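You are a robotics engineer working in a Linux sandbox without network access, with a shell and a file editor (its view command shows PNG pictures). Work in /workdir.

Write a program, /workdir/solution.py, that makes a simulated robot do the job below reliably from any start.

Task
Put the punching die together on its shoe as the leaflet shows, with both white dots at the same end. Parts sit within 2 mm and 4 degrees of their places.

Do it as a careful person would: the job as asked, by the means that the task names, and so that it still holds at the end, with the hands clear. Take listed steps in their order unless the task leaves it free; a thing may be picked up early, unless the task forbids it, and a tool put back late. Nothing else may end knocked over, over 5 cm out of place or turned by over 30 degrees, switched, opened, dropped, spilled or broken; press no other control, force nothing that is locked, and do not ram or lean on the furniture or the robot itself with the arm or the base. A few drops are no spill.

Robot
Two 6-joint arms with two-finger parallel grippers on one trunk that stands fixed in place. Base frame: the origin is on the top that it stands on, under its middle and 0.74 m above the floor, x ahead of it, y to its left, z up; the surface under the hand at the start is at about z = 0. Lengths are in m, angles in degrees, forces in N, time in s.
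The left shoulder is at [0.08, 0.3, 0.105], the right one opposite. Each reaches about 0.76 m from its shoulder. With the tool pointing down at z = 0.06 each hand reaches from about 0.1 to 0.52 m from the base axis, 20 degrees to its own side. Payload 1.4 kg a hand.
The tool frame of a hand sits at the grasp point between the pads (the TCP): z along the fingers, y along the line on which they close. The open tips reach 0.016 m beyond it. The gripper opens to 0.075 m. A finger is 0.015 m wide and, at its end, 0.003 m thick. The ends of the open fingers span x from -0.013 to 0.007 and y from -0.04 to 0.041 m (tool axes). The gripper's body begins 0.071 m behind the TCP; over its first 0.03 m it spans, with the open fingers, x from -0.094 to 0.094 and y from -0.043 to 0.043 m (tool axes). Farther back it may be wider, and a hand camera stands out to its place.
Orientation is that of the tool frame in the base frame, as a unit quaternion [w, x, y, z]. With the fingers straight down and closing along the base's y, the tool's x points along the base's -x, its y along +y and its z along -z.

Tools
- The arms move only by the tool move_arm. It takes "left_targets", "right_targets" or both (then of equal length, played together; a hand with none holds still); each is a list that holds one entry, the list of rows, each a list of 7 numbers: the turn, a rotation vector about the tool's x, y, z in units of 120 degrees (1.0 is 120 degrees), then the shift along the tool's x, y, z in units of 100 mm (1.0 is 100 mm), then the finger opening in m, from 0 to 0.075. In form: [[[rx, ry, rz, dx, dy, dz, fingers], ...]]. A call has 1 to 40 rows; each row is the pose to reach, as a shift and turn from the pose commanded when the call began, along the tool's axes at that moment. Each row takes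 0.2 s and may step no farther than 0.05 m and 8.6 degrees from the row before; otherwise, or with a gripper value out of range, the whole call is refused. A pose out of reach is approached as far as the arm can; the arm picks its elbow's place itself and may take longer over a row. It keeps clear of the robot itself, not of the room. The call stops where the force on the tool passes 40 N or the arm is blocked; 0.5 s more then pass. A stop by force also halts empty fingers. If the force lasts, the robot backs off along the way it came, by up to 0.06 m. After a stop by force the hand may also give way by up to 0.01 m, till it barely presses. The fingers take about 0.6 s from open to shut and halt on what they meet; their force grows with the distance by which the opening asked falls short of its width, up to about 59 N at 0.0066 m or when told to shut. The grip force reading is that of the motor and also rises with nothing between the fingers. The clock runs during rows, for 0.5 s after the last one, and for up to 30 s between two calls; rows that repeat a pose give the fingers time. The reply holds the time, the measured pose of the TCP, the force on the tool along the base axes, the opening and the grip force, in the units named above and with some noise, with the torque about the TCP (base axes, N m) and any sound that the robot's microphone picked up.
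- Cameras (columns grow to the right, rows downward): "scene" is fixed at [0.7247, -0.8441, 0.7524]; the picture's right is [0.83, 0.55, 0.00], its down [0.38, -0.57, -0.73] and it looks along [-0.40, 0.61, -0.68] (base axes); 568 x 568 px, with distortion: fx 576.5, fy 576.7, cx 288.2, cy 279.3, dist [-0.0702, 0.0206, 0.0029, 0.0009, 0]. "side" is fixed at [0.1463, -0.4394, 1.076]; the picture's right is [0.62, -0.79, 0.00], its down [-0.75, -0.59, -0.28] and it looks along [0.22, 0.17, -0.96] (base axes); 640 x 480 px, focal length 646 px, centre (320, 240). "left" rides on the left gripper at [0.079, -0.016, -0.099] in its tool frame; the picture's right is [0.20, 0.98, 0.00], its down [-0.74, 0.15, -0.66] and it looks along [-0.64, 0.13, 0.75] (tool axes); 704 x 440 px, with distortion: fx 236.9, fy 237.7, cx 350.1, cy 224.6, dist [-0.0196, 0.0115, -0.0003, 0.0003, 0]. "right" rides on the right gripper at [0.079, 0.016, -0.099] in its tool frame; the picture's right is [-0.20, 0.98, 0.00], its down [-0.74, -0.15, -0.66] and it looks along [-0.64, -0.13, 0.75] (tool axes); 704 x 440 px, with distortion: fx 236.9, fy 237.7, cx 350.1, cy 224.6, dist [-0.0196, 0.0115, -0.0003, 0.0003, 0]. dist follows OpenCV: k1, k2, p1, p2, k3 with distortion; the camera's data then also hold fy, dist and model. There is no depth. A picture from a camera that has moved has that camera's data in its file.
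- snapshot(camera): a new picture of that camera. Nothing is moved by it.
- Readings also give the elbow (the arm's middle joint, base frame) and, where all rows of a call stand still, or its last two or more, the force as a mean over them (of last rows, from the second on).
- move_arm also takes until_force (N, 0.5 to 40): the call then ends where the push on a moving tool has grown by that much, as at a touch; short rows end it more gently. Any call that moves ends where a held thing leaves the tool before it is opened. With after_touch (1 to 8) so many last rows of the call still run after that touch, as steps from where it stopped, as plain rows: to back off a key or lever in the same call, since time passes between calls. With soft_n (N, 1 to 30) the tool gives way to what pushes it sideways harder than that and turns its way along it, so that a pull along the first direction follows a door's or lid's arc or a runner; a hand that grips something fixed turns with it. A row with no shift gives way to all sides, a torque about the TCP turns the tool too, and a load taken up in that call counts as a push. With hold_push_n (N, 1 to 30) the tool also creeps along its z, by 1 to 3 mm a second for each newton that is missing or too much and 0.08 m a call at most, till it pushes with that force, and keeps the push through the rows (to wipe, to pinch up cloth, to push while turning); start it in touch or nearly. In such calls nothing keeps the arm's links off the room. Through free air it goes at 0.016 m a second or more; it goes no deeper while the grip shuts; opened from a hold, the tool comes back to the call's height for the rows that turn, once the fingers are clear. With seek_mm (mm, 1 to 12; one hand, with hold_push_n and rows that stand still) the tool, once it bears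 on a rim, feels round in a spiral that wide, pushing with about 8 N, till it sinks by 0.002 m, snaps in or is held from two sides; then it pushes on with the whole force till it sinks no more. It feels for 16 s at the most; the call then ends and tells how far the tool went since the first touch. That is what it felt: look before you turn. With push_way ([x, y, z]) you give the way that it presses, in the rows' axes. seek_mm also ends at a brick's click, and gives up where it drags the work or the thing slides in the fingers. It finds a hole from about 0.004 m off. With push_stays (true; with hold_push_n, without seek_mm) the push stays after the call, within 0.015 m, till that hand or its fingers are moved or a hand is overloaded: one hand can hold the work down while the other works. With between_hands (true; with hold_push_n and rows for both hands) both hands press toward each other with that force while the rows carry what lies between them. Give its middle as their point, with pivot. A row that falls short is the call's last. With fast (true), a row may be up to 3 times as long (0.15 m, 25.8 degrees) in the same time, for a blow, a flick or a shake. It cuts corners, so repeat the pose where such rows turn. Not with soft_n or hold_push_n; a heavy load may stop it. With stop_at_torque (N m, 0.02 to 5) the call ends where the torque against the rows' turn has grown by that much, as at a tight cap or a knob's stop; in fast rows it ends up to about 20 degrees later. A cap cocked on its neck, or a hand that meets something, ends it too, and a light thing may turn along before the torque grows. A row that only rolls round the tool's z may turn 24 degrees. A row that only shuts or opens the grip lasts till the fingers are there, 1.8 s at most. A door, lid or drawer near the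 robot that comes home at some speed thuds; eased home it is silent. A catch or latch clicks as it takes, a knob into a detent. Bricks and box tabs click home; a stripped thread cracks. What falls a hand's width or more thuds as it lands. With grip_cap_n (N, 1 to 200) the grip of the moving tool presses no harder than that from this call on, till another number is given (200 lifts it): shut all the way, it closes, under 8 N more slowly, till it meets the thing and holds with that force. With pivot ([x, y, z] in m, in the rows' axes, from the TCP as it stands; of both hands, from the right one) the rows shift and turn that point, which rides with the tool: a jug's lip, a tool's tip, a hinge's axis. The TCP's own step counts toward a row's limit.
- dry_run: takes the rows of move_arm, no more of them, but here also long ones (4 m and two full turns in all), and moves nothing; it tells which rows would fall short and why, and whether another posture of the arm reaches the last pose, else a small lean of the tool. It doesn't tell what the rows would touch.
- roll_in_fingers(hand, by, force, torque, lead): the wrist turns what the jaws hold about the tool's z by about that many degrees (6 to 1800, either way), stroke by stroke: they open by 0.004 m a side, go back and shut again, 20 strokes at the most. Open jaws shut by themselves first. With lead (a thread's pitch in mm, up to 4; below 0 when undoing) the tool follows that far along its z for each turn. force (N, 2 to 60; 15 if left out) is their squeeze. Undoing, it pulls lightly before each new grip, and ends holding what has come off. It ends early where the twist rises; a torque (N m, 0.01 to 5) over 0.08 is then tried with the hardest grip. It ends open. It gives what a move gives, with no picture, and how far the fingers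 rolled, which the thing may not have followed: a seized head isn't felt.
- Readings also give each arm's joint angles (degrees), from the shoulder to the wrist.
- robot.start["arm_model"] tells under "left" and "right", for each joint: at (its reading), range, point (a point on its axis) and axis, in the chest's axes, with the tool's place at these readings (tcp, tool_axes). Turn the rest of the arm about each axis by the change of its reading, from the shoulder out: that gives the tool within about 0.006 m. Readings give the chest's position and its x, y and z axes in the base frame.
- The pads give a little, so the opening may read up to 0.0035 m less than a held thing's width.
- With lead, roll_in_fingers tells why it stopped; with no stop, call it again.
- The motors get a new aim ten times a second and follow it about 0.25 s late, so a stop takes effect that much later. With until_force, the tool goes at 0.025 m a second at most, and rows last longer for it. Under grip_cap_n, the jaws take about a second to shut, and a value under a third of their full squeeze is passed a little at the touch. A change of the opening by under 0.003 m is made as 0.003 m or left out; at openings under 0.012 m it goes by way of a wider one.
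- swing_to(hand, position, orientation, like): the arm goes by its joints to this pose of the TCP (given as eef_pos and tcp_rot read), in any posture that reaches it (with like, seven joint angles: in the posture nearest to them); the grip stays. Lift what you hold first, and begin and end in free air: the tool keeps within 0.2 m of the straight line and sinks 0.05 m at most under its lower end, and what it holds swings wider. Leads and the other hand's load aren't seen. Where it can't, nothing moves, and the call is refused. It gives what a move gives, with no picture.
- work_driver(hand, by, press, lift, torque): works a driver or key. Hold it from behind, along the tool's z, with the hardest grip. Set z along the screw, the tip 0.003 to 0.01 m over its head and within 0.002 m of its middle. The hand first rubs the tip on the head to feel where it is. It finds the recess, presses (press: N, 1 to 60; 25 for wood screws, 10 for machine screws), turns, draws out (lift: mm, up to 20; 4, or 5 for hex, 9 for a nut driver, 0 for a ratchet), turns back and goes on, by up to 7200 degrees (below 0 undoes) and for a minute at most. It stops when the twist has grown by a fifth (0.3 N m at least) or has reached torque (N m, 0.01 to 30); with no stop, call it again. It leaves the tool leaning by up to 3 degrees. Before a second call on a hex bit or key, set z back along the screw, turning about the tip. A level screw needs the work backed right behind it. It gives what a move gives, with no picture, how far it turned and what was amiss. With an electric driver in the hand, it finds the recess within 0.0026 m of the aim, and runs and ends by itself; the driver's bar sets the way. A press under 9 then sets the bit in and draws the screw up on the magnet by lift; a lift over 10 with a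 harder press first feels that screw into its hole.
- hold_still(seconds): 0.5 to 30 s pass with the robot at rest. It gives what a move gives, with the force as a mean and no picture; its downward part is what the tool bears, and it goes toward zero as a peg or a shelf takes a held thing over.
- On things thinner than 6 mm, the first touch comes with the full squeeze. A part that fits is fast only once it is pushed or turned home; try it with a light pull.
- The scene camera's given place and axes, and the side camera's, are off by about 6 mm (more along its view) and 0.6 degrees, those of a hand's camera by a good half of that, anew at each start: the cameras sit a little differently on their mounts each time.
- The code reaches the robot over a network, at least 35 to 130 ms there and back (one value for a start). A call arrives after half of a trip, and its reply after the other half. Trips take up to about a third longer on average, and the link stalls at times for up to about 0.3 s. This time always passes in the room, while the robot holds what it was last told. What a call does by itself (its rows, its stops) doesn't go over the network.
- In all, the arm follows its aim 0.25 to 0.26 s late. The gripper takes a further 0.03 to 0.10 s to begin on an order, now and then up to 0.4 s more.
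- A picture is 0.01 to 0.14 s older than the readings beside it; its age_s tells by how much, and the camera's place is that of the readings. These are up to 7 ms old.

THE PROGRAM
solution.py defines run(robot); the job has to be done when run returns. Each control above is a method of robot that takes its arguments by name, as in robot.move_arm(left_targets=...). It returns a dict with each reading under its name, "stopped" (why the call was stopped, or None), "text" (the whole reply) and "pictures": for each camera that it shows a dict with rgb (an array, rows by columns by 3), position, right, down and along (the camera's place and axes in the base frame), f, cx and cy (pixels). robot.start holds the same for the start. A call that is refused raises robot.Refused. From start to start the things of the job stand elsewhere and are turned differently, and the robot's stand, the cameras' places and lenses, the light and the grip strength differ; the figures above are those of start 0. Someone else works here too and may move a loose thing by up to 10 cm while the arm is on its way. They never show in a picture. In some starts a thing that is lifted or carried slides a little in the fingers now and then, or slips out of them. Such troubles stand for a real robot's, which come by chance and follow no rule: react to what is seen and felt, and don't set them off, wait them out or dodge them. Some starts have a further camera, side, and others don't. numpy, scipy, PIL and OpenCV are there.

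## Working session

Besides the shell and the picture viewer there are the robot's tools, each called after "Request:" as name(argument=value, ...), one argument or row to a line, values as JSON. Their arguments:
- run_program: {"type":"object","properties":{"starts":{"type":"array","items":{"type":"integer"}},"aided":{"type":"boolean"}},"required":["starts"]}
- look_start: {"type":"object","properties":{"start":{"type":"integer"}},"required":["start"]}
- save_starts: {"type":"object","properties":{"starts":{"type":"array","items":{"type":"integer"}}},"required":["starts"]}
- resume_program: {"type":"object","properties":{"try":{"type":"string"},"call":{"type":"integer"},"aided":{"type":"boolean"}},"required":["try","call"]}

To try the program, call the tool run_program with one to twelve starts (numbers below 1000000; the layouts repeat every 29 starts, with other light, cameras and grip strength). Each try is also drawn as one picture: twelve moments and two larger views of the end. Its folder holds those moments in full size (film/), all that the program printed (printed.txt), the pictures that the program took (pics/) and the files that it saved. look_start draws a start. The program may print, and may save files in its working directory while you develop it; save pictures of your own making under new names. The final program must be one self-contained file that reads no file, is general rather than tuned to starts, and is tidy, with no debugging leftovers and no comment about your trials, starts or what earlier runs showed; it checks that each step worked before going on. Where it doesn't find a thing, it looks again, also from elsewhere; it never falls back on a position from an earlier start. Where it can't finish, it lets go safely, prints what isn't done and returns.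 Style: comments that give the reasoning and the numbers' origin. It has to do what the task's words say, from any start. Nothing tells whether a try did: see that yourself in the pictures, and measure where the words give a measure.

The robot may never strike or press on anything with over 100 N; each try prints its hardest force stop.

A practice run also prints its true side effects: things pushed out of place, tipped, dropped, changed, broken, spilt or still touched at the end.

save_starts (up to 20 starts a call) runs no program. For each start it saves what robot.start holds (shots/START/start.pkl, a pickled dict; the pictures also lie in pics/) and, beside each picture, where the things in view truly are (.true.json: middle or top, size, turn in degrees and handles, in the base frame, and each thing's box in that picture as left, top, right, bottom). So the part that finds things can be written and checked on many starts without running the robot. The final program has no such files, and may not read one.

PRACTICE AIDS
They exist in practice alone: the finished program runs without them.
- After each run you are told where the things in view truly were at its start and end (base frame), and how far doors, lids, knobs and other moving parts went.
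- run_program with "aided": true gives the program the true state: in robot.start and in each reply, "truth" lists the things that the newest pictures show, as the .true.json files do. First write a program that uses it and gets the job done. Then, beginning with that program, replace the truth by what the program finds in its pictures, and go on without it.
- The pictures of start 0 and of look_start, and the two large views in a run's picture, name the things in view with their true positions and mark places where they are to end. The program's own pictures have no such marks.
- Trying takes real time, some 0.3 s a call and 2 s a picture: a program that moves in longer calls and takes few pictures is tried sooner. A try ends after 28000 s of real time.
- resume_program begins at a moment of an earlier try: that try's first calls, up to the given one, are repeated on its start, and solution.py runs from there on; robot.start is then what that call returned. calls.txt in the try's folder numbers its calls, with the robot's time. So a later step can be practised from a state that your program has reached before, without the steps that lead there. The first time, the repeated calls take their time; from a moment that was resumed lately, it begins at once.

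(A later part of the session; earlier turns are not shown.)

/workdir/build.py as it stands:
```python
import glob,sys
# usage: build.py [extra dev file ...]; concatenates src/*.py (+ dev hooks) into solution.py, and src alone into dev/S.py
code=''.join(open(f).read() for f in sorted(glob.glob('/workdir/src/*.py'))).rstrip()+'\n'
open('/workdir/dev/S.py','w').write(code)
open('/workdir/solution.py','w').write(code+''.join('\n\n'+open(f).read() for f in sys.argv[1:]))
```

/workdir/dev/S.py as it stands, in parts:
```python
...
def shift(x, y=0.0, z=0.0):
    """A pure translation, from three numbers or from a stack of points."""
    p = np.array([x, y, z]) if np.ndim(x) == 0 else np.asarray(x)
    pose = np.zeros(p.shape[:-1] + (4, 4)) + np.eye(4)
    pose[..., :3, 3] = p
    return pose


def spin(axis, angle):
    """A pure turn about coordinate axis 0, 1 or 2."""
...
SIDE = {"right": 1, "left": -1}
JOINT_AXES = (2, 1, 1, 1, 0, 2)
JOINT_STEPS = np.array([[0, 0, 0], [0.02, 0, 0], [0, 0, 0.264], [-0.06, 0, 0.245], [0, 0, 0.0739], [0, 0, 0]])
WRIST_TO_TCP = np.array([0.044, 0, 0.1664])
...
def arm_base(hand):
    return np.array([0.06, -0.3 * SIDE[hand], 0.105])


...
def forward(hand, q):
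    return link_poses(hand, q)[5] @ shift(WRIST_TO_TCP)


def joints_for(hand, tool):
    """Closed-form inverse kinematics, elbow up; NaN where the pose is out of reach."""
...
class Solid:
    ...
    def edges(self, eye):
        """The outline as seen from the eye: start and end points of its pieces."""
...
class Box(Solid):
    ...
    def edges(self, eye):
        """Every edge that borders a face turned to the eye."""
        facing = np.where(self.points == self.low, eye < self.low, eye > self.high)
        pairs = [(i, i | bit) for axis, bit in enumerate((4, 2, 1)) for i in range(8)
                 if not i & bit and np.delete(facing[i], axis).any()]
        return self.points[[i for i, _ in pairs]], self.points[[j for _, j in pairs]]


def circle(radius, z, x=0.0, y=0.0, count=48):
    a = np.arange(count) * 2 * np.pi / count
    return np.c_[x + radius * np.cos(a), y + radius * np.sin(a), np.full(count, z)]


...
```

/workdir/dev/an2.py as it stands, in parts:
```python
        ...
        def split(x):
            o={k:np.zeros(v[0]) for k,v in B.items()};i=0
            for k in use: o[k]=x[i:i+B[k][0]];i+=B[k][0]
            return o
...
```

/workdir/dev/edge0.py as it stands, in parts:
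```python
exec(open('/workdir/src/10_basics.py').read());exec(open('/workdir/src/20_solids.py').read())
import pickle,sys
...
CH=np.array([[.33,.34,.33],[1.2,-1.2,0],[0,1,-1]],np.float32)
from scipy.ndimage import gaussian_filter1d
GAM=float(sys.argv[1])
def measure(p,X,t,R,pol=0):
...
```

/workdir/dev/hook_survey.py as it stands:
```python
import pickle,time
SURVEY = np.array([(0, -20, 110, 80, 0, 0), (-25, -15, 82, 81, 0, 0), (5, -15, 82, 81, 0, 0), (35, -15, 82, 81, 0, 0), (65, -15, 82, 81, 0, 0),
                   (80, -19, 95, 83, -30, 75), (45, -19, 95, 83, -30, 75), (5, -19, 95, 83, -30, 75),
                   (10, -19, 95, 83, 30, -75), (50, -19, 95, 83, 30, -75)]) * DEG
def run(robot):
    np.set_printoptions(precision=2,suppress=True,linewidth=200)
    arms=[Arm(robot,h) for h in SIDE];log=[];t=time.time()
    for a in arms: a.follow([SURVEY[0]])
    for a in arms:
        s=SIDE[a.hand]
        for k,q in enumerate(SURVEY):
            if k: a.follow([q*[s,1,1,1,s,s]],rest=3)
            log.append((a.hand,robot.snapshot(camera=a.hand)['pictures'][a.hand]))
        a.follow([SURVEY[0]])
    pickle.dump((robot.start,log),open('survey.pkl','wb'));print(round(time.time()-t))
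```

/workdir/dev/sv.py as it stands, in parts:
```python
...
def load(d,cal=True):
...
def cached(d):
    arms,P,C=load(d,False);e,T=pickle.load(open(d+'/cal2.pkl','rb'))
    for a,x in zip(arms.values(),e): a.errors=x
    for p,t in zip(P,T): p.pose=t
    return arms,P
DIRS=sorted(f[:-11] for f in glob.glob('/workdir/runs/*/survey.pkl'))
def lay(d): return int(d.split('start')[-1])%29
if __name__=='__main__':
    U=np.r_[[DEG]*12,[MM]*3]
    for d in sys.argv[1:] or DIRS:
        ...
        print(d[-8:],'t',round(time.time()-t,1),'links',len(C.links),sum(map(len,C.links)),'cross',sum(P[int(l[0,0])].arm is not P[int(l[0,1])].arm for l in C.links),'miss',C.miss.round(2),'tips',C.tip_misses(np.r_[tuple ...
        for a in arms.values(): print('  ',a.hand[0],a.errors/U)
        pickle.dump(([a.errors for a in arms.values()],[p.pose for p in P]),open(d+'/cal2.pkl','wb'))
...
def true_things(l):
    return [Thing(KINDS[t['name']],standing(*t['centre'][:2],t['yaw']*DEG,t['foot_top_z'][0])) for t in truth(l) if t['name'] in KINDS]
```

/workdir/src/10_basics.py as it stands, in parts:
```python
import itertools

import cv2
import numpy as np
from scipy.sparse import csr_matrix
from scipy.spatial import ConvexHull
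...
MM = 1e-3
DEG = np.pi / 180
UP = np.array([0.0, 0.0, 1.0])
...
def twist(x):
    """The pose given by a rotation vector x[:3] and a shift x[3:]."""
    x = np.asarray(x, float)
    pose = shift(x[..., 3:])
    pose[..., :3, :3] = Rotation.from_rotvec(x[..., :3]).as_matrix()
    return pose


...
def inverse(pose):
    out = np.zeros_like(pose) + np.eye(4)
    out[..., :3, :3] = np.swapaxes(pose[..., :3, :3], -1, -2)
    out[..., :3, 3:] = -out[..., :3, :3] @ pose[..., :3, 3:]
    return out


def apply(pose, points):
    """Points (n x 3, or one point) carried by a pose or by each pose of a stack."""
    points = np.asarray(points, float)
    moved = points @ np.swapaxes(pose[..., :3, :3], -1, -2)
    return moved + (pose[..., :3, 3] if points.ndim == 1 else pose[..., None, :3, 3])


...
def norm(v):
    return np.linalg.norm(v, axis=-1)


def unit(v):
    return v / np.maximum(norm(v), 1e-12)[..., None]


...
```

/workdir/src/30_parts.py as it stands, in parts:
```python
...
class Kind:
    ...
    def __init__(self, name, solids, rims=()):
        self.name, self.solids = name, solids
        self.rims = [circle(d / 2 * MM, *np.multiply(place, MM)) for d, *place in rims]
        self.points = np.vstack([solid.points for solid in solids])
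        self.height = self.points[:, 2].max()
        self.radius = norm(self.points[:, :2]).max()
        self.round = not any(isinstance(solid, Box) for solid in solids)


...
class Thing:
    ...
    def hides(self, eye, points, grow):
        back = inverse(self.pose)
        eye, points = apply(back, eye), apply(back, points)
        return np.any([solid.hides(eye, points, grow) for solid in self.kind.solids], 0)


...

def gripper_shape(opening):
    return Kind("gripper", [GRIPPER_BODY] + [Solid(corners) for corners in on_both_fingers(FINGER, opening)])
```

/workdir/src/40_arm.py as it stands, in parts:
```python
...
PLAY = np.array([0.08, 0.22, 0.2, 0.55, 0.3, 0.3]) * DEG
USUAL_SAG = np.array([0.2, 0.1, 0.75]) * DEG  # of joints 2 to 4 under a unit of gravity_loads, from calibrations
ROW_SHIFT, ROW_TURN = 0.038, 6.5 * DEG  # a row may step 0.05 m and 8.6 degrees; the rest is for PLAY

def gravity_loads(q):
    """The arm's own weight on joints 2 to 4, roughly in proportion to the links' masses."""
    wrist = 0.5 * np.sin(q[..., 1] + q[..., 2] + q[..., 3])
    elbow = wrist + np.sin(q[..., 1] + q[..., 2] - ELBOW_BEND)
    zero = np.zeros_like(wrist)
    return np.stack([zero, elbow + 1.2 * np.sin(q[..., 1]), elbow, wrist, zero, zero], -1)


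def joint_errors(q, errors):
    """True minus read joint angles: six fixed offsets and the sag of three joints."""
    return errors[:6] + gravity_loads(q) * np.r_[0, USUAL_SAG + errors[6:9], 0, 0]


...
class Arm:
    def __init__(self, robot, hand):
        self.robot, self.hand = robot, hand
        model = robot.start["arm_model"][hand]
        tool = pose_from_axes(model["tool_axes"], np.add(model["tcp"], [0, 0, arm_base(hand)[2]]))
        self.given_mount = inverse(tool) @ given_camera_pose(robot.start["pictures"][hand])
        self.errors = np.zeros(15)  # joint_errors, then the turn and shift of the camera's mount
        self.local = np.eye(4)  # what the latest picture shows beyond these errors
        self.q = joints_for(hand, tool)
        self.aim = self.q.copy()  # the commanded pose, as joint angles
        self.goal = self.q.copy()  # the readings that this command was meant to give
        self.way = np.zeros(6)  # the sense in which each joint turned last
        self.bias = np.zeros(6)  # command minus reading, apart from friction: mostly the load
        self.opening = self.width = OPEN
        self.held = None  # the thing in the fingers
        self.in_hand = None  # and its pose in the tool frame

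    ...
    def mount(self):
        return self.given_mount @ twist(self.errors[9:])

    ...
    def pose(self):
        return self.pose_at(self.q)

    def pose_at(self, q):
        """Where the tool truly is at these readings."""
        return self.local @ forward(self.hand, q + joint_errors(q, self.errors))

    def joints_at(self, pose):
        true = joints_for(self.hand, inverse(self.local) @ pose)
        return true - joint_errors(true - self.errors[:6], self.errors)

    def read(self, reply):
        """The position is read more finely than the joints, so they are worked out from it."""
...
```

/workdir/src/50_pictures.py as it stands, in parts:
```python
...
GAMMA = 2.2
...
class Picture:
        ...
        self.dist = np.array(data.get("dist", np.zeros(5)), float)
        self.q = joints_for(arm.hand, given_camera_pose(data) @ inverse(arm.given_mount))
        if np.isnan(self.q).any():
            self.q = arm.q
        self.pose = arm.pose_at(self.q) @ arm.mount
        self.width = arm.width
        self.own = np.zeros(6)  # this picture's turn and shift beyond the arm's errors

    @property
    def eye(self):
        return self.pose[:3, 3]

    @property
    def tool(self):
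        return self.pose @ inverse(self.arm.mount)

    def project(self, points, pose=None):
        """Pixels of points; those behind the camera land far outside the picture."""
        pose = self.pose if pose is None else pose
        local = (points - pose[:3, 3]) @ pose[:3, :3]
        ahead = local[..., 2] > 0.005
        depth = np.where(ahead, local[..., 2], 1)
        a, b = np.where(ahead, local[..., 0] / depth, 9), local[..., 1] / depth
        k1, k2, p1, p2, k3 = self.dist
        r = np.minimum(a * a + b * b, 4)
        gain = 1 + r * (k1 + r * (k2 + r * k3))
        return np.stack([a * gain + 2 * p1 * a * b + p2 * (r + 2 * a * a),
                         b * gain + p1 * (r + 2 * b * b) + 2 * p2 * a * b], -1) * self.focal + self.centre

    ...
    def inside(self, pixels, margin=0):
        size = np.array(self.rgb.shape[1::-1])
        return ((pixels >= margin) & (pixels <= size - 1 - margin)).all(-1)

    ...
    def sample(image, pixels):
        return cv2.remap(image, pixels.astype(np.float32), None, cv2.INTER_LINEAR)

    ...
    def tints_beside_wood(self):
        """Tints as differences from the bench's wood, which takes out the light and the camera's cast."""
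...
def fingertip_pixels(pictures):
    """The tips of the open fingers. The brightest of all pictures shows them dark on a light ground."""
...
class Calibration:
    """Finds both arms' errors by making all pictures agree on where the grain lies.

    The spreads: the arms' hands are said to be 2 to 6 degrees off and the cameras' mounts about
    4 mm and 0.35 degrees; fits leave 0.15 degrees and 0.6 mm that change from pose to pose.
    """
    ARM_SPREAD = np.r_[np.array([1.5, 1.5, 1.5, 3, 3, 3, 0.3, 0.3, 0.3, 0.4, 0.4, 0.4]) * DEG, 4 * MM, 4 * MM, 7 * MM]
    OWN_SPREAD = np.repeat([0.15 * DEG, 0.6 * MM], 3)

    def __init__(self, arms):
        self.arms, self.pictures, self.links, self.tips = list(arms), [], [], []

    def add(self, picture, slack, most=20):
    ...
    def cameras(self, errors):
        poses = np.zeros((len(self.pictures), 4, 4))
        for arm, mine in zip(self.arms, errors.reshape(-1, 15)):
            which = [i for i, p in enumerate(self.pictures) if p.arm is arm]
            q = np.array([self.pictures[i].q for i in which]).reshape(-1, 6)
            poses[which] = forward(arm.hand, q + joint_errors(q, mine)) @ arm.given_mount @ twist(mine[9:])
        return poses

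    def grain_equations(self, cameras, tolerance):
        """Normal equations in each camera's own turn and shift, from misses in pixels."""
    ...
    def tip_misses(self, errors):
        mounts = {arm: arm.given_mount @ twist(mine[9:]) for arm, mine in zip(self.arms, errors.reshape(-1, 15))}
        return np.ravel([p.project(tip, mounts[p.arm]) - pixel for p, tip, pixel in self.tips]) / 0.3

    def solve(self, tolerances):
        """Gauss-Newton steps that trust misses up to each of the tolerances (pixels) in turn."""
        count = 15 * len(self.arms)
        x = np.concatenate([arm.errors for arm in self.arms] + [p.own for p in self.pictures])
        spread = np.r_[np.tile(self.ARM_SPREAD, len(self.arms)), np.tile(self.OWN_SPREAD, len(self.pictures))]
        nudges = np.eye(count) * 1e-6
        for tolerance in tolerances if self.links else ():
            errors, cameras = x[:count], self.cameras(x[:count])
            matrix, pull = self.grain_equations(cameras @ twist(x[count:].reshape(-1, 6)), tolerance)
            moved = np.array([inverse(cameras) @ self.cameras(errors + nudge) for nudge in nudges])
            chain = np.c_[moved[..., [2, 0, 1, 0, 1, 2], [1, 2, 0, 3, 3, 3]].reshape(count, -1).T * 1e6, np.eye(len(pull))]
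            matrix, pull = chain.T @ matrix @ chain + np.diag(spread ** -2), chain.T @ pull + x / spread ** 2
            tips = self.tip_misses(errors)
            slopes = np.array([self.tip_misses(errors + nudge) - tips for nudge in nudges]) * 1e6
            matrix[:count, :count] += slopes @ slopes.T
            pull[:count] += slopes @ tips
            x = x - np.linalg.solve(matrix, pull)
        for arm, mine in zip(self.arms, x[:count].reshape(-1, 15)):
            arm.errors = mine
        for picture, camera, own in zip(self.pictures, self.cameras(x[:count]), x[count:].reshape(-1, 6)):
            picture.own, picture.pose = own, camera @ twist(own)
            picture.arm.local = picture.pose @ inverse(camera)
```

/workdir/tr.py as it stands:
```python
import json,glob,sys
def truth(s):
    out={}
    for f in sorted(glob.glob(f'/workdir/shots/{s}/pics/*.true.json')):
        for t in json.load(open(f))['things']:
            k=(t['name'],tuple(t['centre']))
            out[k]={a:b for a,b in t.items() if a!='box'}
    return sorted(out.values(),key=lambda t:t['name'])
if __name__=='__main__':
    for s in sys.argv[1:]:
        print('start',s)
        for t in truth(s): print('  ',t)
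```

```bash
cd /workdir; cat > src/60_fit.py <<'E'
# ---------------------------------------------------------------------------
# Measuring a thing's pose by laying its model's edges on those in pictures.
# ---------------------------------------------------------------------------

LIGHT = ((np.arange(256) / 255) ** GAMMA).astype(np.float32)
# Brightness and two colour differences; these count extra, since the wood's grain hardly shows in them.
CHANNELS = np.array([[0.33, 0.34, 0.33], [1.2, -1.2, 0], [0, 1, -1]], np.float32).T
EDGE_STEP = 2.0  # pixels between the points at which an edge is looked for
FAINT_EDGE = 3.0  # grey levels per pixel: about the strongest of the wood's grain


def spaced_along(starts, ends, step):
    """Evenly spaced points on a chain of straight pieces, with their directions."""
    lengths = norm(ends - starts)
    before = np.r_[0, np.cumsum(lengths)]
    at = np.arange(step / 2, before[-1], step)
    piece = np.searchsorted(before, at) - 1
    along = unit(ends - starts)[piece]
    return starts[piece] + along * (at - before[piece])[:, None], along


def visible_edges(thing, picture, others):
    """Points and directions of the thing's edges that nothing known hides from the picture."""
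    eye = apply(inverse(thing.pose), picture.eye)
    pixel = norm(eye - [0, 0, thing.kind.height / 2]) / picture.focal[0]
    step = max(EDGE_STEP * pixel, thing.kind.radius / 30)
    chains = [solid.edges(eye) for solid in thing.kind.solids]
    chains += [(rim, np.roll(rim, -1, 0)) for rim in thing.kind.rims if eye[2] > rim[0, 2]]
    pieces = [spaced_along(*chain, step) for chain in chains]
    owner = np.concatenate([np.full(len(piece[0]), i) for i, piece in enumerate(pieces)])
    points, along = map(np.vstack, zip(*pieces))
    seen = np.ones(len(points), bool)
    for i, solid in enumerate(thing.kind.solids):
        seen &= (owner == i) | ~solid.hides(eye, points, -0.1 * MM - 1.2 * MM * (owner.max() >= len(thing.kind.solids)))
    points, along = apply(thing.pose, points[seen]), along[seen] @ thing.pose[:3, :3].T
    seen = picture.inside(picture.project(points), 6)
    # An edge within a pixel or two of something in front of it cannot be told from that thing's.
    seen &= ~picture.gripper.hides(picture.eye, points, 0.8 * MM)
    nearer = points + unit(picture.eye - points) * 3 * pixel
    for other in others:
        offset = other.pose[:3, 3] - picture.eye
        aside = norm(np.cross(offset, unit(thing.pose[:3, 3] - picture.eye)))
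        if other is not thing and aside < other.kind.size + thing.kind.size:
            seen &= ~other.hides(picture.eye, nearer, pixel)
    return points[seen], along[seen]


def edge_frames(picture, points, along):
    pixels = picture.project(points)
    way = unit(picture.project(points + along * 1e-4) - pixels)
    return pixels, way, way[:, ::-1] * [1, -1]


def nearest_edges(picture, points, along, reach):
    """For each point the picture's edge beside it: pixel, normal and strength.

    Blur acts on the light itself, so the edge is placed in linear light and not in grey levels.
    """
    pixels, way, normal = edge_frames(picture, points, along)
    offsets = np.arange(-reach - 2, reach + 2.01, 0.5)
    grid = (pixels[:, None, None] + normal[:, None, None] * offsets[:, None, None]
            + way[:, None, None] * np.array([-1, 0, 1])[:, None])
    light = picture.sample(cv2.LUT(picture.rgb, LIGHT), grid.reshape(len(points), -1, 2))
    light = light.reshape(len(points), -1, 3, 3).mean(2)
    grey_per_light = 255 / GAMMA * (light.mean(1, keepdims=True) + 0.003) ** (1 / GAMMA - 1)
    slope = norm(gaussian_filter1d((light * grey_per_light) @ CHANNELS, 1.2, axis=1, order=1)) * 2
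    peak = np.zeros(slope.shape, bool)
    peak[:, 4:-4] = (slope[:, 4:-4] >= slope[:, 3:-5]) & (slope[:, 4:-4] > slope[:, 5:-3])
    best = np.clip(np.argmax(slope * peak * np.exp(-(offsets / reach) ** 2), 1), 1, len(offsets) - 2)
    before, top, after = (slope[np.arange(len(points)), best + i] for i in (-1, 0, 1))
    found = offsets[best] + np.clip(0.25 * (before - after) / np.minimum(before - 2 * top + after, -1e-6), -0.5, 0.5)
    return pixels + normal * found[:, None], normal, top * peak[np.arange(len(points)), best]


def best_shift(picture, points, along, reach):
    """The shift in whole pixels at which the picture's slopes run most nearly across the edges."""
    points, along = points[::1 + len(points) // 150], along[::1 + len(points) // 150]
    pixels, way, normal = edge_frames(picture, points, along)
    smooth = cv2.GaussianBlur(picture.rgb.astype(np.float32) @ CHANNELS, (0, 0), 0.8)
    shifts = np.array(list(itertools.product(range(-reach, reach + 1), repeat=2)))
    by_x, by_y = (picture.sample(cv2.Sobel(smooth, -1, *order, scale=1 / 8), pixels + shifts[:, None])
                  for order in ((1, 0), (0, 1)))
    across, lengthwise = (norm(by_x * v[:, :1] + by_y * v[:, 1:]) for v in (normal.astype(np.float32), way.astype(np.float32)))
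    return shifts[((across - lengthwise) / (across + lengthwise + 5)).mean(1).argmax()]


class Fit:
    """Moves things as one rigid body until their edges lie on those in the pictures.

    spread tells how far the body may be off: turns, then shifts, in the axes of the anchor.
    With search (pixels) the first picture is searched that far before the fine steps.
    Afterwards: move (to be applied to the poses), support (the share of the visible edges
    that the pictures bear out), count (of edge points) and doubt (what is left of spread).
    """

    def __init__(self, things, pictures, spread, others=(), anchor=None, search=0, reaches=(4, 2.5, 1.5)):
        self.anchor = things[0].pose if anchor is None else anchor
        self.spread = np.r_[np.maximum(spread, 1e-6), 0.2]  # the last: outlines seem up to 0.2 pixels wider or narrower
        self.x, self.doubt = np.zeros(7), self.spread
        self.support, self.count = 0.0, 0
        for stage, reach in enumerate((search,) * (search > 0) + tuple(reaches)):
            moved = [Thing(thing.kind, self.move @ thing.pose) for thing in things]
            around = moved + [other for other in others if other not in things]
            views = []
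            for picture in pictures:
                points, along = map(np.vstack, zip(*(visible_edges(thing, picture, around) for thing in moved)))
                if len(points) < 6:
                    continue
                if search and not stage:
                    pixels, _, normal = edge_frames(picture, points, along)
                    found = pixels + best_shift(picture, points, along, reach), normal, np.full(len(points), 20.0)
                    views = [(picture, apply(inverse(self.move), points), *found, np.zeros(len(points)))]
                    break
                found = nearest_edges(picture, points, along, reach)
                middle = picture.project(moved[0].pose[:3, 3] + UP * moved[0].kind.height / 2)
                outward = np.sign(((found[0] - middle) * found[1]).sum(1))
                views.append((picture, apply(inverse(self.move), points), *found, outward))
            if not views:
                self.support, self.count = 0.0, 0
                return
            self.settle(views, max(reach / 4, 0.35))

    @property
    def move(self):
        return self.move_by(self.x)

    def move_by(self, x):
        return self.anchor @ twist(x[:6]) @ inverse(self.anchor)

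    def misses(self, views, x):
        move = self.move_by(x)
        return np.concatenate([((picture.project(apply(move, points)) - pixels) * normal).sum(1) + outward * x[6]
                               for picture, points, pixels, normal, _, outward in views])

    def settle(self, views, tolerance):
        strength = np.concatenate([view[4] for view in views])
        trust = strength ** 2 / (strength ** 2 + (2 * FAINT_EDGE) ** 2)
        misses = self.misses(views, self.x)
        slopes = np.array([self.misses(views, self.x + nudge) - misses for nudge in np.eye(7) * 1e-6]).T * 1e6
        for _ in range(4):
            # Neighbouring points err alike, so each counts as if it were good to 0.7 pixels only.
            weight = trust / (1 + (misses / tolerance) ** 2) / 0.7 ** 2
            matrix = slopes.T @ (slopes * weight[:, None]) + np.diag(self.spread ** -2)
            step = -np.linalg.solve(matrix, slopes.T @ (weight * misses) + self.x / self.spread ** 2)
            self.x, misses = self.x + step, misses + slopes @ step
        self.doubt = np.sqrt(np.diag(np.linalg.inv(matrix)))
        self.support, self.count = np.mean(trust / (1 + (misses / 0.8) ** 4)), len(misses)


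def spread_of(shift_mm, height_mm=0.0, yaw_deg=0.0, lean_deg=0.0):
    return np.r_[lean_deg * DEG, lean_deg * DEG, yaw_deg * DEG, shift_mm * MM, shift_mm * MM, height_mm * MM]


E
python3 - <<'E'
f='/workdir/src/10_basics.py';s=open(f).read()
s=s.replace("from scipy.sparse import","from scipy.ndimage import gaussian_filter1d\nfrom scipy.sparse import").replace("import itertools\n","import functools\nimport itertools\n");open(f,'w').write(s)
f='/workdir/src/30_parts.py';s=open(f).read()
s=s.replace("        self.round =","        self.size = norm(self.points).max()\n        self.round =").replace("def gripper_shape","@functools.lru_cache(maxsize=None)\ndef gripper_shape");open(f,'w').write(s)
f='/workdir/src/50_pictures.py';s=open(f).read()
s=s.replace('''    def project(self''','''    @property
    def gripper(self):
        return Thing(gripper_shape(self.width), self.tool)

    def project(self''');open(f,'w').write(s)
E
python3 build.py dev/hook_survey.py
cat > dev/f1.py <<'E'
from sv import *
import collections
D=collections.defaultdict(list)
def best_views(P,t,n):
    X=t.pose[:3,3]+UP*t.kind.height/2;sc=[]
    for p in P:
        ok=p.inside(p.project(X),8) and not p.gripper.hides(p.eye,X[None],.003)[0];sc.append(ok*(p.eye[2]-X[2])/norm(X-p.eye)**3)
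    return [P[i] for i in np.argsort(sc)[::-1][:n] if sc[i]>0]
for d in DIRS:
    arms,P=cached(d);TT=true_things(lay(d));t0=time.time();E=[];XY=[]
    for t in TT:
        V=best_views(P,t,5);f=Fit([t],V,spread_of(5,0,0 if t.kind.round else 3),TT,reaches=(6,4,2.5,1.5))
        q=f.move@t.pose;E.append((q-t.pose)[:2,3]*1e3);XY.append(t.pose[:2,3]);t.pose=q
        c=[]
        for p,_ in zip(V,range(3)):
            k=t.kind;tt=p.tints_beside_wood()
            if k.round: r0=norm(k.rims[0][0,:2]) if k.rims else 0;X=circle((r0+k.radius)/2*(1 if k.rims else .8),k.height,count=12)
            else: X=np.array([[x,y,k.solids[0].high[2]] for x in(-.055,.055,.048,-.042) for y in(0.004,.01)])
            c.append(p.sample(tt,p.project(apply(t.pose,X))[None])[0].mean(0))
        D[t.kind.name].append(np.r_[np.mean(c,0),f.support])
    E=np.array(E);XY=np.array(XY);A=np.c_[np.ones(len(XY)),XY];res=E-A@np.linalg.lstsq(A,E,rcond=None)[0]
    print(d[-3:],round(time.time()-t0,1),'mean err',E.mean(0),'max',norm(E).max().round(1),'nonaffine',norm(res).mean().round(1),norm(res).max().round(1))
for k,v in D.items(): v=np.array(v);print(k.ljust(15),'mean',np.median(v,0),'min',v.min(0),'max',v.max(0))
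E
python3 dev/f1.py
```

```text
102 1.0 mean err [ 1.47 -4.24] max 9.1 nonaffine 2.4 5.0
105 1.0 mean err [ 0.4  -1.87] max 10.8 nonaffine 2.9 8.2
108 0.9 mean err [-4.61  0.37] max 7.3 nonaffine 0.4 0.9
110 1.0 mean err [3.92 4.52] max 11.4 nonaffine 0.4 0.7
111 1.1 mean err [-0.77  6.31] max 11.6 nonaffine 1.6 6.3
113 1.1 mean err [-1.66  1.93] max 10.2 nonaffine 5.2 8.4
124 1.1 mean err [-0.67 -1.2 ] max 9.1 nonaffine 4.1 6.8
126 1.1 mean err [ 3.32 -0.47] max 9.1 nonaffine 2.5 4.3
127 1.2 mean err [ 4.77 -3.49] max 8.4 nonaffine 0.5 0.9
129 1.0 mean err [-0.16  2.21] max 8.7 nonaffine 3.0 6.4
132 1.1 mean err [-2.63 -0.4 ] max 10.6 nonaffine 3.1 5.0
shoe            mean [-0.55 -0.19 -0.33  0.72] min [-0.76 -0.2  -0.34  0.28] max [-0.46 -0.17 -0.3   0.84]
pillar          mean [-0.09 -0.09 -0.17  0.35] min [-0.64 -0.19 -0.3   0.11] max [0.42 0.03 0.03 0.53]
large button    mean [-0.24 -0.11 -0.2   0.64] min [-0.45 -0.16 -0.27  0.13] max [ 0.24 -0.03 -0.06  0.79]
large punch     mean [-0.96 -0.14 -0.28  0.72] min [-1.21 -0.15 -0.32  0.08] max [-0.06 -0.   -0.02  0.89]
red spring      mean [-0.36  0.53 -0.13  0.87] min [-0.75 -0.01 -0.17  0.19] max [ 0.01  0.64 -0.02  0.91]
small button    mean [-0.19 -0.11 -0.18  0.34] min [-0.43 -0.14 -0.24  0.18] max [-0.02  0.01 -0.01  0.78]
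small punch     mean [-0.58 -0.12 -0.27  0.7 ] min [-1.18 -0.15 -0.31  0.13] max [-0.01  0.06  0.06  0.92]
collar          mean [-0.56  0.16  0.31  0.72] min [-0.7   0.1   0.19  0.29] max [-0.02  0.2   0.43  0.84]
stripper plate  mean [-0.36 -0.31 -0.44  0.44] min [-0.59 -0.39 -0.51  0.13] max [-0.19 -0.19 -0.25  0.81]
top plate       mean [-0.02 -0.13 -0.23  0.66] min [-0.11 -0.16 -0.27  0.19] max [ 0.51 -0.1  -0.18  0.79]
yellow spring   mean [-0.19  0.06  0.58  0.31] min [-0.75  0.01  0.03  0.21] max [-0.    0.11  0.75  0.82]
```

```bash
cd /workdir; cat > dev/c2.py <<'E'
from sv import *
# richer model test: per-arm base twist, J1 scale etc.
def run(C,extra,sig):
    arms=C.arms;n=15+len(sig)
    def cams(e):
        poses=np.zeros((len(C.pictures),4,4))
        for arm,m in zip(arms,e.reshape(2,n)):
            w=[i for i,p in enumerate(C.pictures) if p.arm is arm];q=np.array([C.pictures[i].q for i in w])
            poses[w]=extra(arm,q,q+joint_errors(q,m),m[15:])@arm.given_mount@twist(m[9:15])
        return poses
    count=2*n;x=np.concatenate([np.r_[a.errors,np.zeros(len(sig))] for a in arms]+[p.own for p in C.pictures])
    spread=np.r_[np.tile(np.r_[C.ARM_SPREAD,sig],2),np.tile(C.OWN_SPREAD,len(C.pictures))];nud=np.eye(count)*1e-6
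    tm=lambda e:C.tip_misses(e.reshape(2,n)[:,:15].ravel())
    for tol in(1,.6,.6):
        e=x[:count];c=cams(e);M,g=C.grain_equations(c@twist(x[count:].reshape(-1,6)),tol)
        mv=np.array([inverse(c)@cams(e+u) for u in nud]);ch=np.c_[mv[...,[2,0,1,0,1,2],[1,2,0,3,3,3]].reshape(count,-1).T*1e6,np.eye(len(g))]
        M,g=ch.T@M@ch+np.diag(spread**-2),ch.T@g+x/spread**2;t=tm(e);sl=np.array([tm(e+u)-t for u in nud])*1e6
        M[:count,:count]+=sl@sl.T;g[:count]+=sl@t;x=x-np.linalg.solve(M,g)
    return x[:count].reshape(2,n),((x[count:]/spread[count:])**2).sum()
def base(a,q,t,e): return shift(arm_base(a.hand))@twist(e)@shift(-arm_base(a.hand))@forward(a.hand,t)
def gain(a,q,t,e): return forward(a.hand,t+e*(q-q.mean(0)))
def sag56(a,q,t,e):
    T=forward(a.hand,t);d=np.zeros_like(t);d[:,4]=e[0]*T[:,2,1]*np.cos(q[:,5])+e[0]*T[:,2,0]*np.sin(q[:,5]);d[:,5]=e[1]*T[:,2,1];return forward(a.hand,t+d)
def ecc(a,q,t,e): return forward(a.hand,t+e[:6]*np.sin(q)+e[6:]*(np.cos(q)-np.cos(q).mean(0)))
for d in [DIRS[i] for i in (0,1,4,6,7,10)]:
    arms,P,C=load(d);o=d[-3:]
    for name,f,s in(('none',lambda a,q,t,e:forward(a.hand,t),[]),('base',base,[1*DEG,1*DEG,1e-6,.005,.005,.005]),('gain',gain,[.02]*6),('sag56',sag56,[2*DEG]*2),('ecc',ecc,[DEG]*12)):
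        x,c=run(C,f,np.array(s));o+=f' {name} {c:.0f}'
        if name=='base': b=x[:,15:]/np.repeat([DEG,MM],3)
        if name=='gain': gg=x[:,15:]*100
    print(o);print('   base',b[0],b[1]);print('   gain%',gg[0],gg[1])
E
python3 dev/c2.py
```

```text
102 none 174 base 31 gain 165 sag56 171 ecc 156
   base [-0.04 -1.31 -0.    1.34  1.93 -2.76] [-0.01 -0.6  -0.   -1.28 -1.88 -1.34]
   gain% [-0.11 -0.58 -0.77 -0.8  -0.07 -0.18] [-0.43 -0.9  -0.25 -0.41  0.22 -0.07]
105 none 80 base 45 gain 65 sag56 76 ecc 61
   base [-0.01 -0.12 -0.    2.21  1.99 -2.58] [ 0.03 -0.73 -0.   -1.99 -1.71 -0.78]
   gain% [-0.48  0.25 -0.51 -0.59 -0.12 -0.22] [-0.34  0.23 -0.41 -1.01  0.11 -0.21]
111 none 161 base 41 gain 146 sag56 156 ecc 141
   base [-0.24 -0.83  0.   -1.03  1.14 -1.65] [-0.   -1.11  0.    1.5  -1.36 -3.06]
   gain% [-0.37 -0.43 -0.62 -0.15 -0.12 -0.16] [-0.32 -0.16 -0.73 -0.39  0.39 -0.3 ]
124 none 371 base 38 gain 358 sag56 365 ecc 337
   base [ 0.26 -2.05 -0.    3.   -1.3   0.49] [ 0.04  0.05 -0.   -3.1   1.03  3.36]
   gain% [-0.05 -2.41 -0.9   2.93 -1.44 -0.22] [-0.18  0.59  0.53  0.34 -0.47 -0.13]
126 none 218 base 36 gain 209 sag56 214 ecc 198
   base [-0.11 -1.21 -0.    1.14  0.47 -1.77] [-0.13 -0.88 -0.   -1.08 -0.08 -0.17]
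   gain% [-0.23 -1.85 -0.83  0.04 -0.5  -0.17] [-0.29 -0.29 -0.25  0.85 -0.43 -0.18]
132 none 193 base 42 gain 157 sag56 179 ecc 146
   base [-0.18 -0.99 -0.   -0.87 -3.75 -1.56] [ 0.03 -0.73  0.    0.98  3.6  -2.77]
   gain% [-0.22 -2.87 -1.4   2.34 -1.67 -0.11] [-0.16 -1.66 -1.73  1.42 -0.64 -0.09]
```

```bash
cd /workdir; python3 - <<'E'
s=open('dev/c2.py').read();s=s[:s.index('for d in [')]
s+='''
def flex(a,q,t,e):
    g=gravity_loads(q)[:,1];x=np.tile(e[:6],(len(q),1));x[:,1]+=e[6]*g*np.cos(q[:,0]);x[:,0]-=e[7]*g*np.sin(q[:,0])
    return shift(arm_base(a.hand))@twist(x)@shift(-arm_base(a.hand))@forward(a.hand,t)
def skew(a,q,t,e):
    pose=shift(arm_base(a.hand))@spin(1,e[0])
    for j,axis in enumerate(JOINT_AXES): pose=pose@shift(JOINT_STEPS[j])@(spin(0,e[j]) if j in(1,2,3) else spin(2,e[4]) if j==4 else spin(1,e[5]) if j==5 else np.eye(4))@spin(axis,t[:,j])
    return pose@shift(WRIST_TO_TCP)
z=1e-7
for d in DIRS:
    arms,P,C=load(d);o=d[-3:]
    for name,f,s in(('ry',base,[z,1.5*DEG,z,z,z,z]),('ry+z',base,[z,1.5*DEG,z,z,z,.004]),('all',base,[DEG,1.5*DEG,z,.004,.004,.004]),('flex',flex,[z,1.5*DEG,z,z,z,z,DEG,DEG]),('skew',skew,[1.5*DEG]*6)):
        x,c=run(C,f,np.array(s));o+=f' {name} {c:.0f}'
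        if name=='ry': b=x[:,[0,1,2,3,4,5,16]]/DEG
        if name=='skew': sk=x[:,15:]/DEG
    print(o,b[0].round(1),b[1].round(1),sk[0].round(1))
'''
open('dev/c2.py','w').write(s)
E
python3 dev/c2.py
```

```text
102 ry 36 ry+z 36 all 31 flex 35 skew 30 [-0.8  0.5  0.2  0.7  0.9 -2.9 -1.3] [-1.   0.7 -1.1 -1.3  0.7  0.9 -0.6] [-1.3 -0.  -0.2 -0.2  0.2  0.2]
105 ry 51 ry+z 51 all 45 flex 50 skew 38 [-1.1 -0.9  0.7  3.   2.7  0.4 -0.1] [-1.6  0.2 -0.3 -1.2  1.1  1.3 -0.7] [-0.2 -0.1  0.6 -0.   0.2  0.2]
108 ry 38 ry+z 38 all 37 flex 38 skew 25 [-0.1  0.  -0.   1.7 -0.3 -0.7 -0.6] [ 0.3  0.4 -0.3  2.5  0.2  1.8 -0.6] [-0.6  0.1  0.1 -0.2  0.6  0.4]
110 ry 41 ry+z 40 all 33 flex 41 skew 30 [ 1.  -0.5 -0.2 -1.1  0.8  3.  -0.2] [ 1.5 -0.1  0.4  1.1  0.7 -0.5 -0.7] [-0.2 -0.1  0.3 -0.3  0.3  0. ]
111 ry 49 ry+z 48 all 41 flex 47 skew 34 [ 0.6  0.2  0.1  0.3 -1.4 -0.4 -0.9] [ 1.   0.1  0.9  1.8  0.5  2.3 -1.1] [-0.9 -0.2 -0.3 -0.3  0.7  0.3]
113 ry 39 ry+z 38 all 34 flex 33 skew 33 [ 1.8  0.6 -0.3  0.7  1.  -2.8 -1.3] [ 1.6 -0.6  0.4  4.7 -0.4 -2.9 -0.2] [-1.3 -0.  -0.2 -0.5  0.8  0.2]
124 ry 46 ry+z 45 all 38 flex 43 skew 34 [-2.3  1.   0.6  2.1  1.6  2.4 -2. ] [-2.  -0.1 -1.1 -3.6  1.5 -0.1  0. ] [-2.   0.2 -0.2 -0.8  1.2  0.4]
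126 ry 39 ry+z 39 all 36 flex 37 skew 28 [-1.   0.3  0.3 -1.2 -1.6 -1.9 -1.2] [-0.4  0.2 -0.  -2.5  0.2 -1.2 -0.9] [-1.2 -0.1  0.2 -0.1 -0.1  0.2]
127 ry 33 ry+z 33 all 25 flex 32 skew 27 [-1.1  0.1 -0.  -0.2 -1.4  0.6 -0.8] [-0.7  0.1 -0.3 -1.6 -0.8 -2.4 -0.6] [-0.8  0.1  0.1  0.2 -0.5  0.2]
129 ry 39 ry+z 37 all 34 flex 38 skew 29 [ 1.5  0.1 -0.  -1.4  0.9  3.1 -1.1] [ 1.6  0.3  0.3  1.6  0.7  2.4 -1.2] [-1.1  0.1  0.  -0.5  0.7  0.3]
132 ry 85 ry+z 72 all 43 flex 83 skew 73 [-0.4 -0.6  1.7  0.5 -3.6  0.6 -1. ] [ 1.5 -0.8  1.8  2.8  1.5 -3.3 -0.8] [-1.   0.4 -0.5 -0.2  0.6  0.4]
```

```bash
cd /workdir; python3 - <<'E'
s=open('dev/c2.py').read();s=s[:s.index('for d in DIRS')]
s+='''
for d in ['006_start0','006_start29','007_start58']:
    class R: start=pickle.load(open('/workdir/shots/%s/start.pkl'%d.split('start')[1],'rb')) if d!='x' else 0
    arms={h:Arm(R,h) for h in SIDE};log=[l for l in pickle.load(open('/workdir/runs/'+d+'/log.pkl','rb')) if l[0] in SIDE]
    P=[Picture(arms[l[0]],l[2]) for l in log];C=Calibration(arms.values())
    for p,l in zip(P,log): p.width=l[1][l[0]+'_width'];C.add(p,.08)
    for a in arms.values():
        mine=[p for p in P if p.arm is a and p.width>.07]
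        if mine: C.tips+=[(mine[0],)+t for t in fingertip_pixels(mine)]
    C.solve((20,10,5,2,1,.6));o=d+' n%d'%len(P)
    for name,f,s in(('none',base,[z]*6),('ry',base,[z,1.5*DEG,z,z,z,z]),('all',base,[DEG,1.5*DEG,z,.004,.004,.004]),('flex',flex,[z,1.5*DEG,z,z,z,z,DEG,DEG]),('skew',skew,[1.5*DEG]*6)):
        x,c=run(C,f,np.array(s));o+=f' {name} {c:.0f}'
        if name=='flex': b=x[0,[0,1,2,3,4,5,6,7,8,16,21,22]]/DEG
        if name=='skew': sk=x[0,15:]/DEG
    print(o,b,sk)
'''
open('dev/c3.py','w').write(s)
E
python3 dev/c3.py
```

```text
Traceback (most recent call last):
  File "/workdir/dev/c3.py", line 45, in <module>
    x,c=run(C,f,np.array(s));o+=f' {name} {c:.0f}'
        ~~~^^^^^^^^^^^^^^^^^
  File "/workdir/dev/c3.py", line 15, in run
    e=x[:count];c=cams(e);M,g=C.grain_equations(c@twist(x[count:].reshape(-1,6)),tol)
                  ~~~~^^^
  File "/workdir/dev/c3.py", line 9, in cams
    poses[w]=extra(arm,q,q+joint_errors(q,m),m[15:])@arm.given_mount@twist(m[9:15])
                           ~~~~~~~~~~~~^^^^^
  File "/workdir/dev/S.py", line 323, in joint_errors
    return errors[:6] + gravity_loads(q) * np.r_[0, USUAL_SAG + errors[6:9], 0, 0]
                        ~~~~~~~~~~~~~^^^
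  File "/workdir/dev/S.py", line 315, in gravity_loads
    wrist = 0.5 * np.sin(q[..., 1] + q[..., 2] + q[..., 3])
                         ~^^^^^^^^
IndexError: index 1 is out of bounds for axis 0 with size 0
```

```bash
cd /workdir; sed -i 's/q=np.array(\[C.pictures\[i\].q for i in w\])/q=np.array([C.pictures[i].q for i in w]).reshape(-1,6)/' dev/c3.py; sed -i 's/^            poses\[w\]=extra/            if w: poses[w]=extra/' dev/c3.py; python3 dev/c3.py
```

```text
006_start0 n40 none 113 ry 104 all 102 flex 104 skew 98 [-0.2   0.    0.09 -0.36  1.58 -3.71 -0.02  0.13  0.62 -0.41 -0.06 -0.1 ] [-0.35 -0.11  0.14  0.1  -0.2   0.15]
006_start29 n40 none 113 ry 103 all 101 flex 102 skew 98 [-0.47 -0.03  0.19 -0.46  1.58 -3.34  0.    0.12  0.6  -0.57 -0.01 -0.2 ] [-0.31  0.08  0.11  0.15 -0.55  0.2 ]
007_start58 n33 none 365 ry 182 all 76 flex 174 skew 155 [-0.15  0.73 -1.13  0.33  1.53 -3.36  0.1   0.18  0.22 -0.8  -0.09 -0.26] [-0.63 -0.1   0.1   0.42 -0.19  0.24]
```

```bash
cd /workdir; python3 - <<'E'
f='src/40_arm.py';s=open(f).read()
s=s.replace('''USUAL_SAG = np.array([0.2, 0.1, 0.75]) * DEG  # of joints 2 to 4 under a unit of gravity_loads, from calibrations
''','''# An arm's errors: six joint offsets, the sag of joints 2 to 4 under a unit of gravity_loads, and the turn
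# and shift of its camera's mount and of its base. Spreads and usual values are as calibrations give them.
OFFSETS, SAG, MOUNT, BASE = slice(0, 6), slice(6, 9), slice(9, 15), slice(15, 21)
ERROR_SPREAD = np.r_[np.array([1.5, 1, 1, 3, 3, 3, 0.3, 0.3, 0.4, 0.4, 0.4, 0.4]) * DEG, np.array([4, 4, 7]) * MM,
                     np.array([0.3, 0.7, 0.1]) * DEG, np.array([3, 3, 3]) * MM]
USUAL_ERRORS = np.r_[np.zeros(6), np.array([0.25, 0.15, 0.95]) * DEG, np.zeros(7), -0.8 * DEG, np.zeros(4)]
''')
s=s.replace('''    """True minus read joint angles: six fixed offsets and the sag of three joints."""
    return errors[:6] + gravity_loads(q) * np.r_[0, USUAL_SAG + errors[6:9], 0, 0]
''','''    """True minus read joint angles."""
    return errors[OFFSETS] + gravity_loads(q) * np.r_[0, errors[SAG], 0, 0]


def base_error(hand, errors):
    return shift(arm_base(hand)) @ twist(errors[BASE]) @ shift(-arm_base(hand))


def true_tool(hand, q, errors):
    return base_error(hand, errors) @ forward(hand, q + joint_errors(q, errors))
''')
s=s.replace("self.errors = np.zeros(15)  # joint_errors, then the turn and shift of the camera's mount","self.errors = USUAL_ERRORS.copy()")
s=s.replace("twist(self.errors[9:])","twist(self.errors[MOUNT])")
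s=s.replace("self.local @ forward(self.hand, q + joint_errors(q, self.errors))","self.local @ true_tool(self.hand, q, self.errors)")
s=s.replace("joints_for(self.hand, inverse(self.local) @ pose)","joints_for(self.hand, inverse(self.local @ base_error(self.hand, self.errors)) @ pose)").replace("true - self.errors[:6]","true - self.errors[OFFSETS]")
open(f,'w').write(s)
f='src/50_pictures.py';s=open(f).read()
a=s.index('    """Finds both arms');b=s.index('    def __init__(self, arms)')
s=s[:a]+'''    """Finds both arms' errors by making all pictures agree on where the grain lies."""
    OWN_SPREAD = np.repeat([0.15 * DEG, 0.6 * MM], 3)  # what such fits leave over from pose to pose

'''+s[b:]
s=s.replace("errors.reshape(-1, 15)","errors.reshape(2, -1)").replace("x[:count].reshape(-1, 15)","x[:count].reshape(2, -1)").replace("mine[9:]","mine[MOUNT]")
s=s.replace("forward(arm.hand, q + joint_errors(q, mine))","true_tool(arm.hand, q, mine)")
s=s.replace("count = 15 * len(self.arms)","count = 2 * len(USUAL_ERRORS)")
s=s.replace('''        spread = np.r_[np.tile(self.ARM_SPREAD, len(self.arms)), np.tile(self.OWN_SPREAD, len(self.pictures))]
''','''        usual = np.r_[USUAL_ERRORS, USUAL_ERRORS, np.zeros(len(x) - count)]
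        spread = np.r_[ERROR_SPREAD, ERROR_SPREAD, np.tile(self.OWN_SPREAD, len(self.pictures))]
''').replace("chain.T @ pull + x / spread ** 2","chain.T @ pull + (x - usual) / spread ** 2")
open(f,'w').write(s)
f='dev/sv.py';s=open(f).read()
s=s.replace("U=np.r_[[DEG]*12,[MM]*3]","U=np.r_[[DEG]*12,[MM]*3,[DEG]*3,[MM]*3]").replace("/U[9:]","/U[9:15]").replace("a.errors/U)","(a.errors/U).round(1))");open(f,'w').write(s)
E
python3 build.py dev/hook_survey.py; python3 dev/sv.py | cut -c1-170|tail -9;  python3 dev/f1.py
```

```text
start127 t 5.4 links 100 3787 cross 45 miss 0.48 tips [ 0.6 -0.3 -0.1 -0.2  0.3 -0.4  0.3  0.1] own [0.07 0.07 0.09 0.16 0.2  0.28]
   r [-1.   0.2 -0.1 -0.4 -1.4  0.6  0.2  0.1  1.  -0.  -0.3  0.3  1.   1.5 -1.4 -0.1 -0.8 -0.   0.7 -1.9  1.8]
   l [-0.7  0.5 -0.4 -1.8 -0.9 -2.5  0.1  0.1  1.   0.  -0.3 -0.2  2.2  1.5 -0.4 -0.1 -0.7 -0.  -0.7  2.   1.6]
start129 t 5.8 links 103 4193 cross 47 miss 0.48 tips [-0.4  0.2 -0.5 -0.5 -0.2 -0.3  0.3  0.6] own [0.07 0.09 0.12 0.21 0.22 0.21]
   r [ 1.5  0.3 -0.4 -1.2  1.1  3.2  0.2  0.1  1.  -0.1 -0.1 -0.2 -6.6  0.8 -0.9  0.2 -1.1  0.  -1.1 -0.7 -0.4]
   l [ 1.4  0.5 -0.3  1.9  0.7  2.4  0.3  0.1  1.  -0.2 -0.1 -0.3 -1.3  0.2  0.9 -0.  -1.2  0.   1.2  0.6 -1.5]
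start132 t 6.0 links 116 4760 cross 49 miss 0.49 tips [-0.4  0.2 -0.8 -0.8 -0.3  0.1  0.5  0.5] own [0.08 0.1  0.11 0.33 0.27 0.31]
   r [-0.3  0.1  0.2  1.2 -3.6  0.8  0.2  0.2  1.  -0.2 -0.1 -0.2 -1.8 -0.1  4.2 -0.1 -1.  -0.  -0.5 -3.4 -1.2]
   l [ 1.4 -0.  -0.   3.7  1.5 -3.4  0.3  0.2  1.1 -0.4  0.2  0.2  1.5 -3.7  5.2  0.  -0.8  0.   0.5  3.3 -3.3]
102 1.2 mean err [-0.47 -4.05] max 12.3 nonaffine 2.5 5.8
105 1.1 mean err [-0.5 -3. ] max 9.8 nonaffine 2.8 5.9
108 1.2 mean err [-5.72  0.5 ] max 8.3 nonaffine 0.4 0.9
110 1.0 mean err [1.04 4.93] max 10.8 nonaffine 0.4 0.7
111 1.0 mean err [-2.14  6.95] max 11.0 nonaffine 0.3 0.8
113 1.0 mean err [-2.13  2.84] max 10.8 nonaffine 4.0 7.7
124 1.0 mean err [-0.64 -1.14] max 10.2 nonaffine 4.2 7.9
126 1.0 mean err [ 4.1  -1.24] max 9.3 nonaffine 3.1 7.3
127 1.0 mean err [ 5.72 -4.18] max 10.4 nonaffine 0.3 0.5
129 1.0 mean err [-0.61  3.18] max 8.8 nonaffine 2.6 5.6
132 1.0 mean err [-2.34  0.48] max 11.0 nonaffine 2.7 4.8
shoe            mean [-0.55 -0.19 -0.33  0.75] min [-0.74 -0.2  -0.34  0.29] max [-0.46 -0.17 -0.3   0.85]
pillar          mean [-0.06 -0.09 -0.17  0.36] min [-0.61 -0.18 -0.29  0.1 ] max [0.42 0.03 0.02 0.54]
large button    mean [-0.24 -0.12 -0.22  0.64] min [-0.46 -0.16 -0.27  0.15] max [ 0.43 -0.03 -0.06  0.79]
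large punch     mean [-0.96 -0.14 -0.28  0.71] min [-1.22 -0.16 -0.33  0.1 ] max [-0.06 -0.   -0.02  0.9 ]
red spring      mean [-0.34  0.53 -0.13  0.87] min [-0.49 -0.01 -0.17  0.19] max [ 0.01  0.64 -0.02  0.91]
small button    mean [-0.19 -0.11 -0.2   0.64] min [-0.31 -0.15 -0.25  0.18] max [-0.03  0.   -0.01  0.84]
small punch     mean [-0.66 -0.07 -0.16  0.18] min [-1.18 -0.15 -0.31  0.13] max [-0.26  0.06  0.06  0.93]
collar          mean [-0.57  0.16  0.33  0.74] min [-0.7   0.11  0.2   0.29] max [-0.18  0.2   0.42  0.85]
stripper plate  mean [-0.36 -0.34 -0.47  0.52] min [-0.49 -0.39 -0.51  0.17] max [-0.19 -0.14 -0.19  0.81]
top plate       mean [-0.02 -0.13 -0.22  0.66] min [-0.1  -0.16 -0.27  0.23] max [ 0.51 -0.09 -0.17  0.85]
yellow spring   mean [-0.19  0.06  0.56  0.72] min [-0.74  0.03  0.36  0.24] max [-0.    0.11  0.86  0.81]
```

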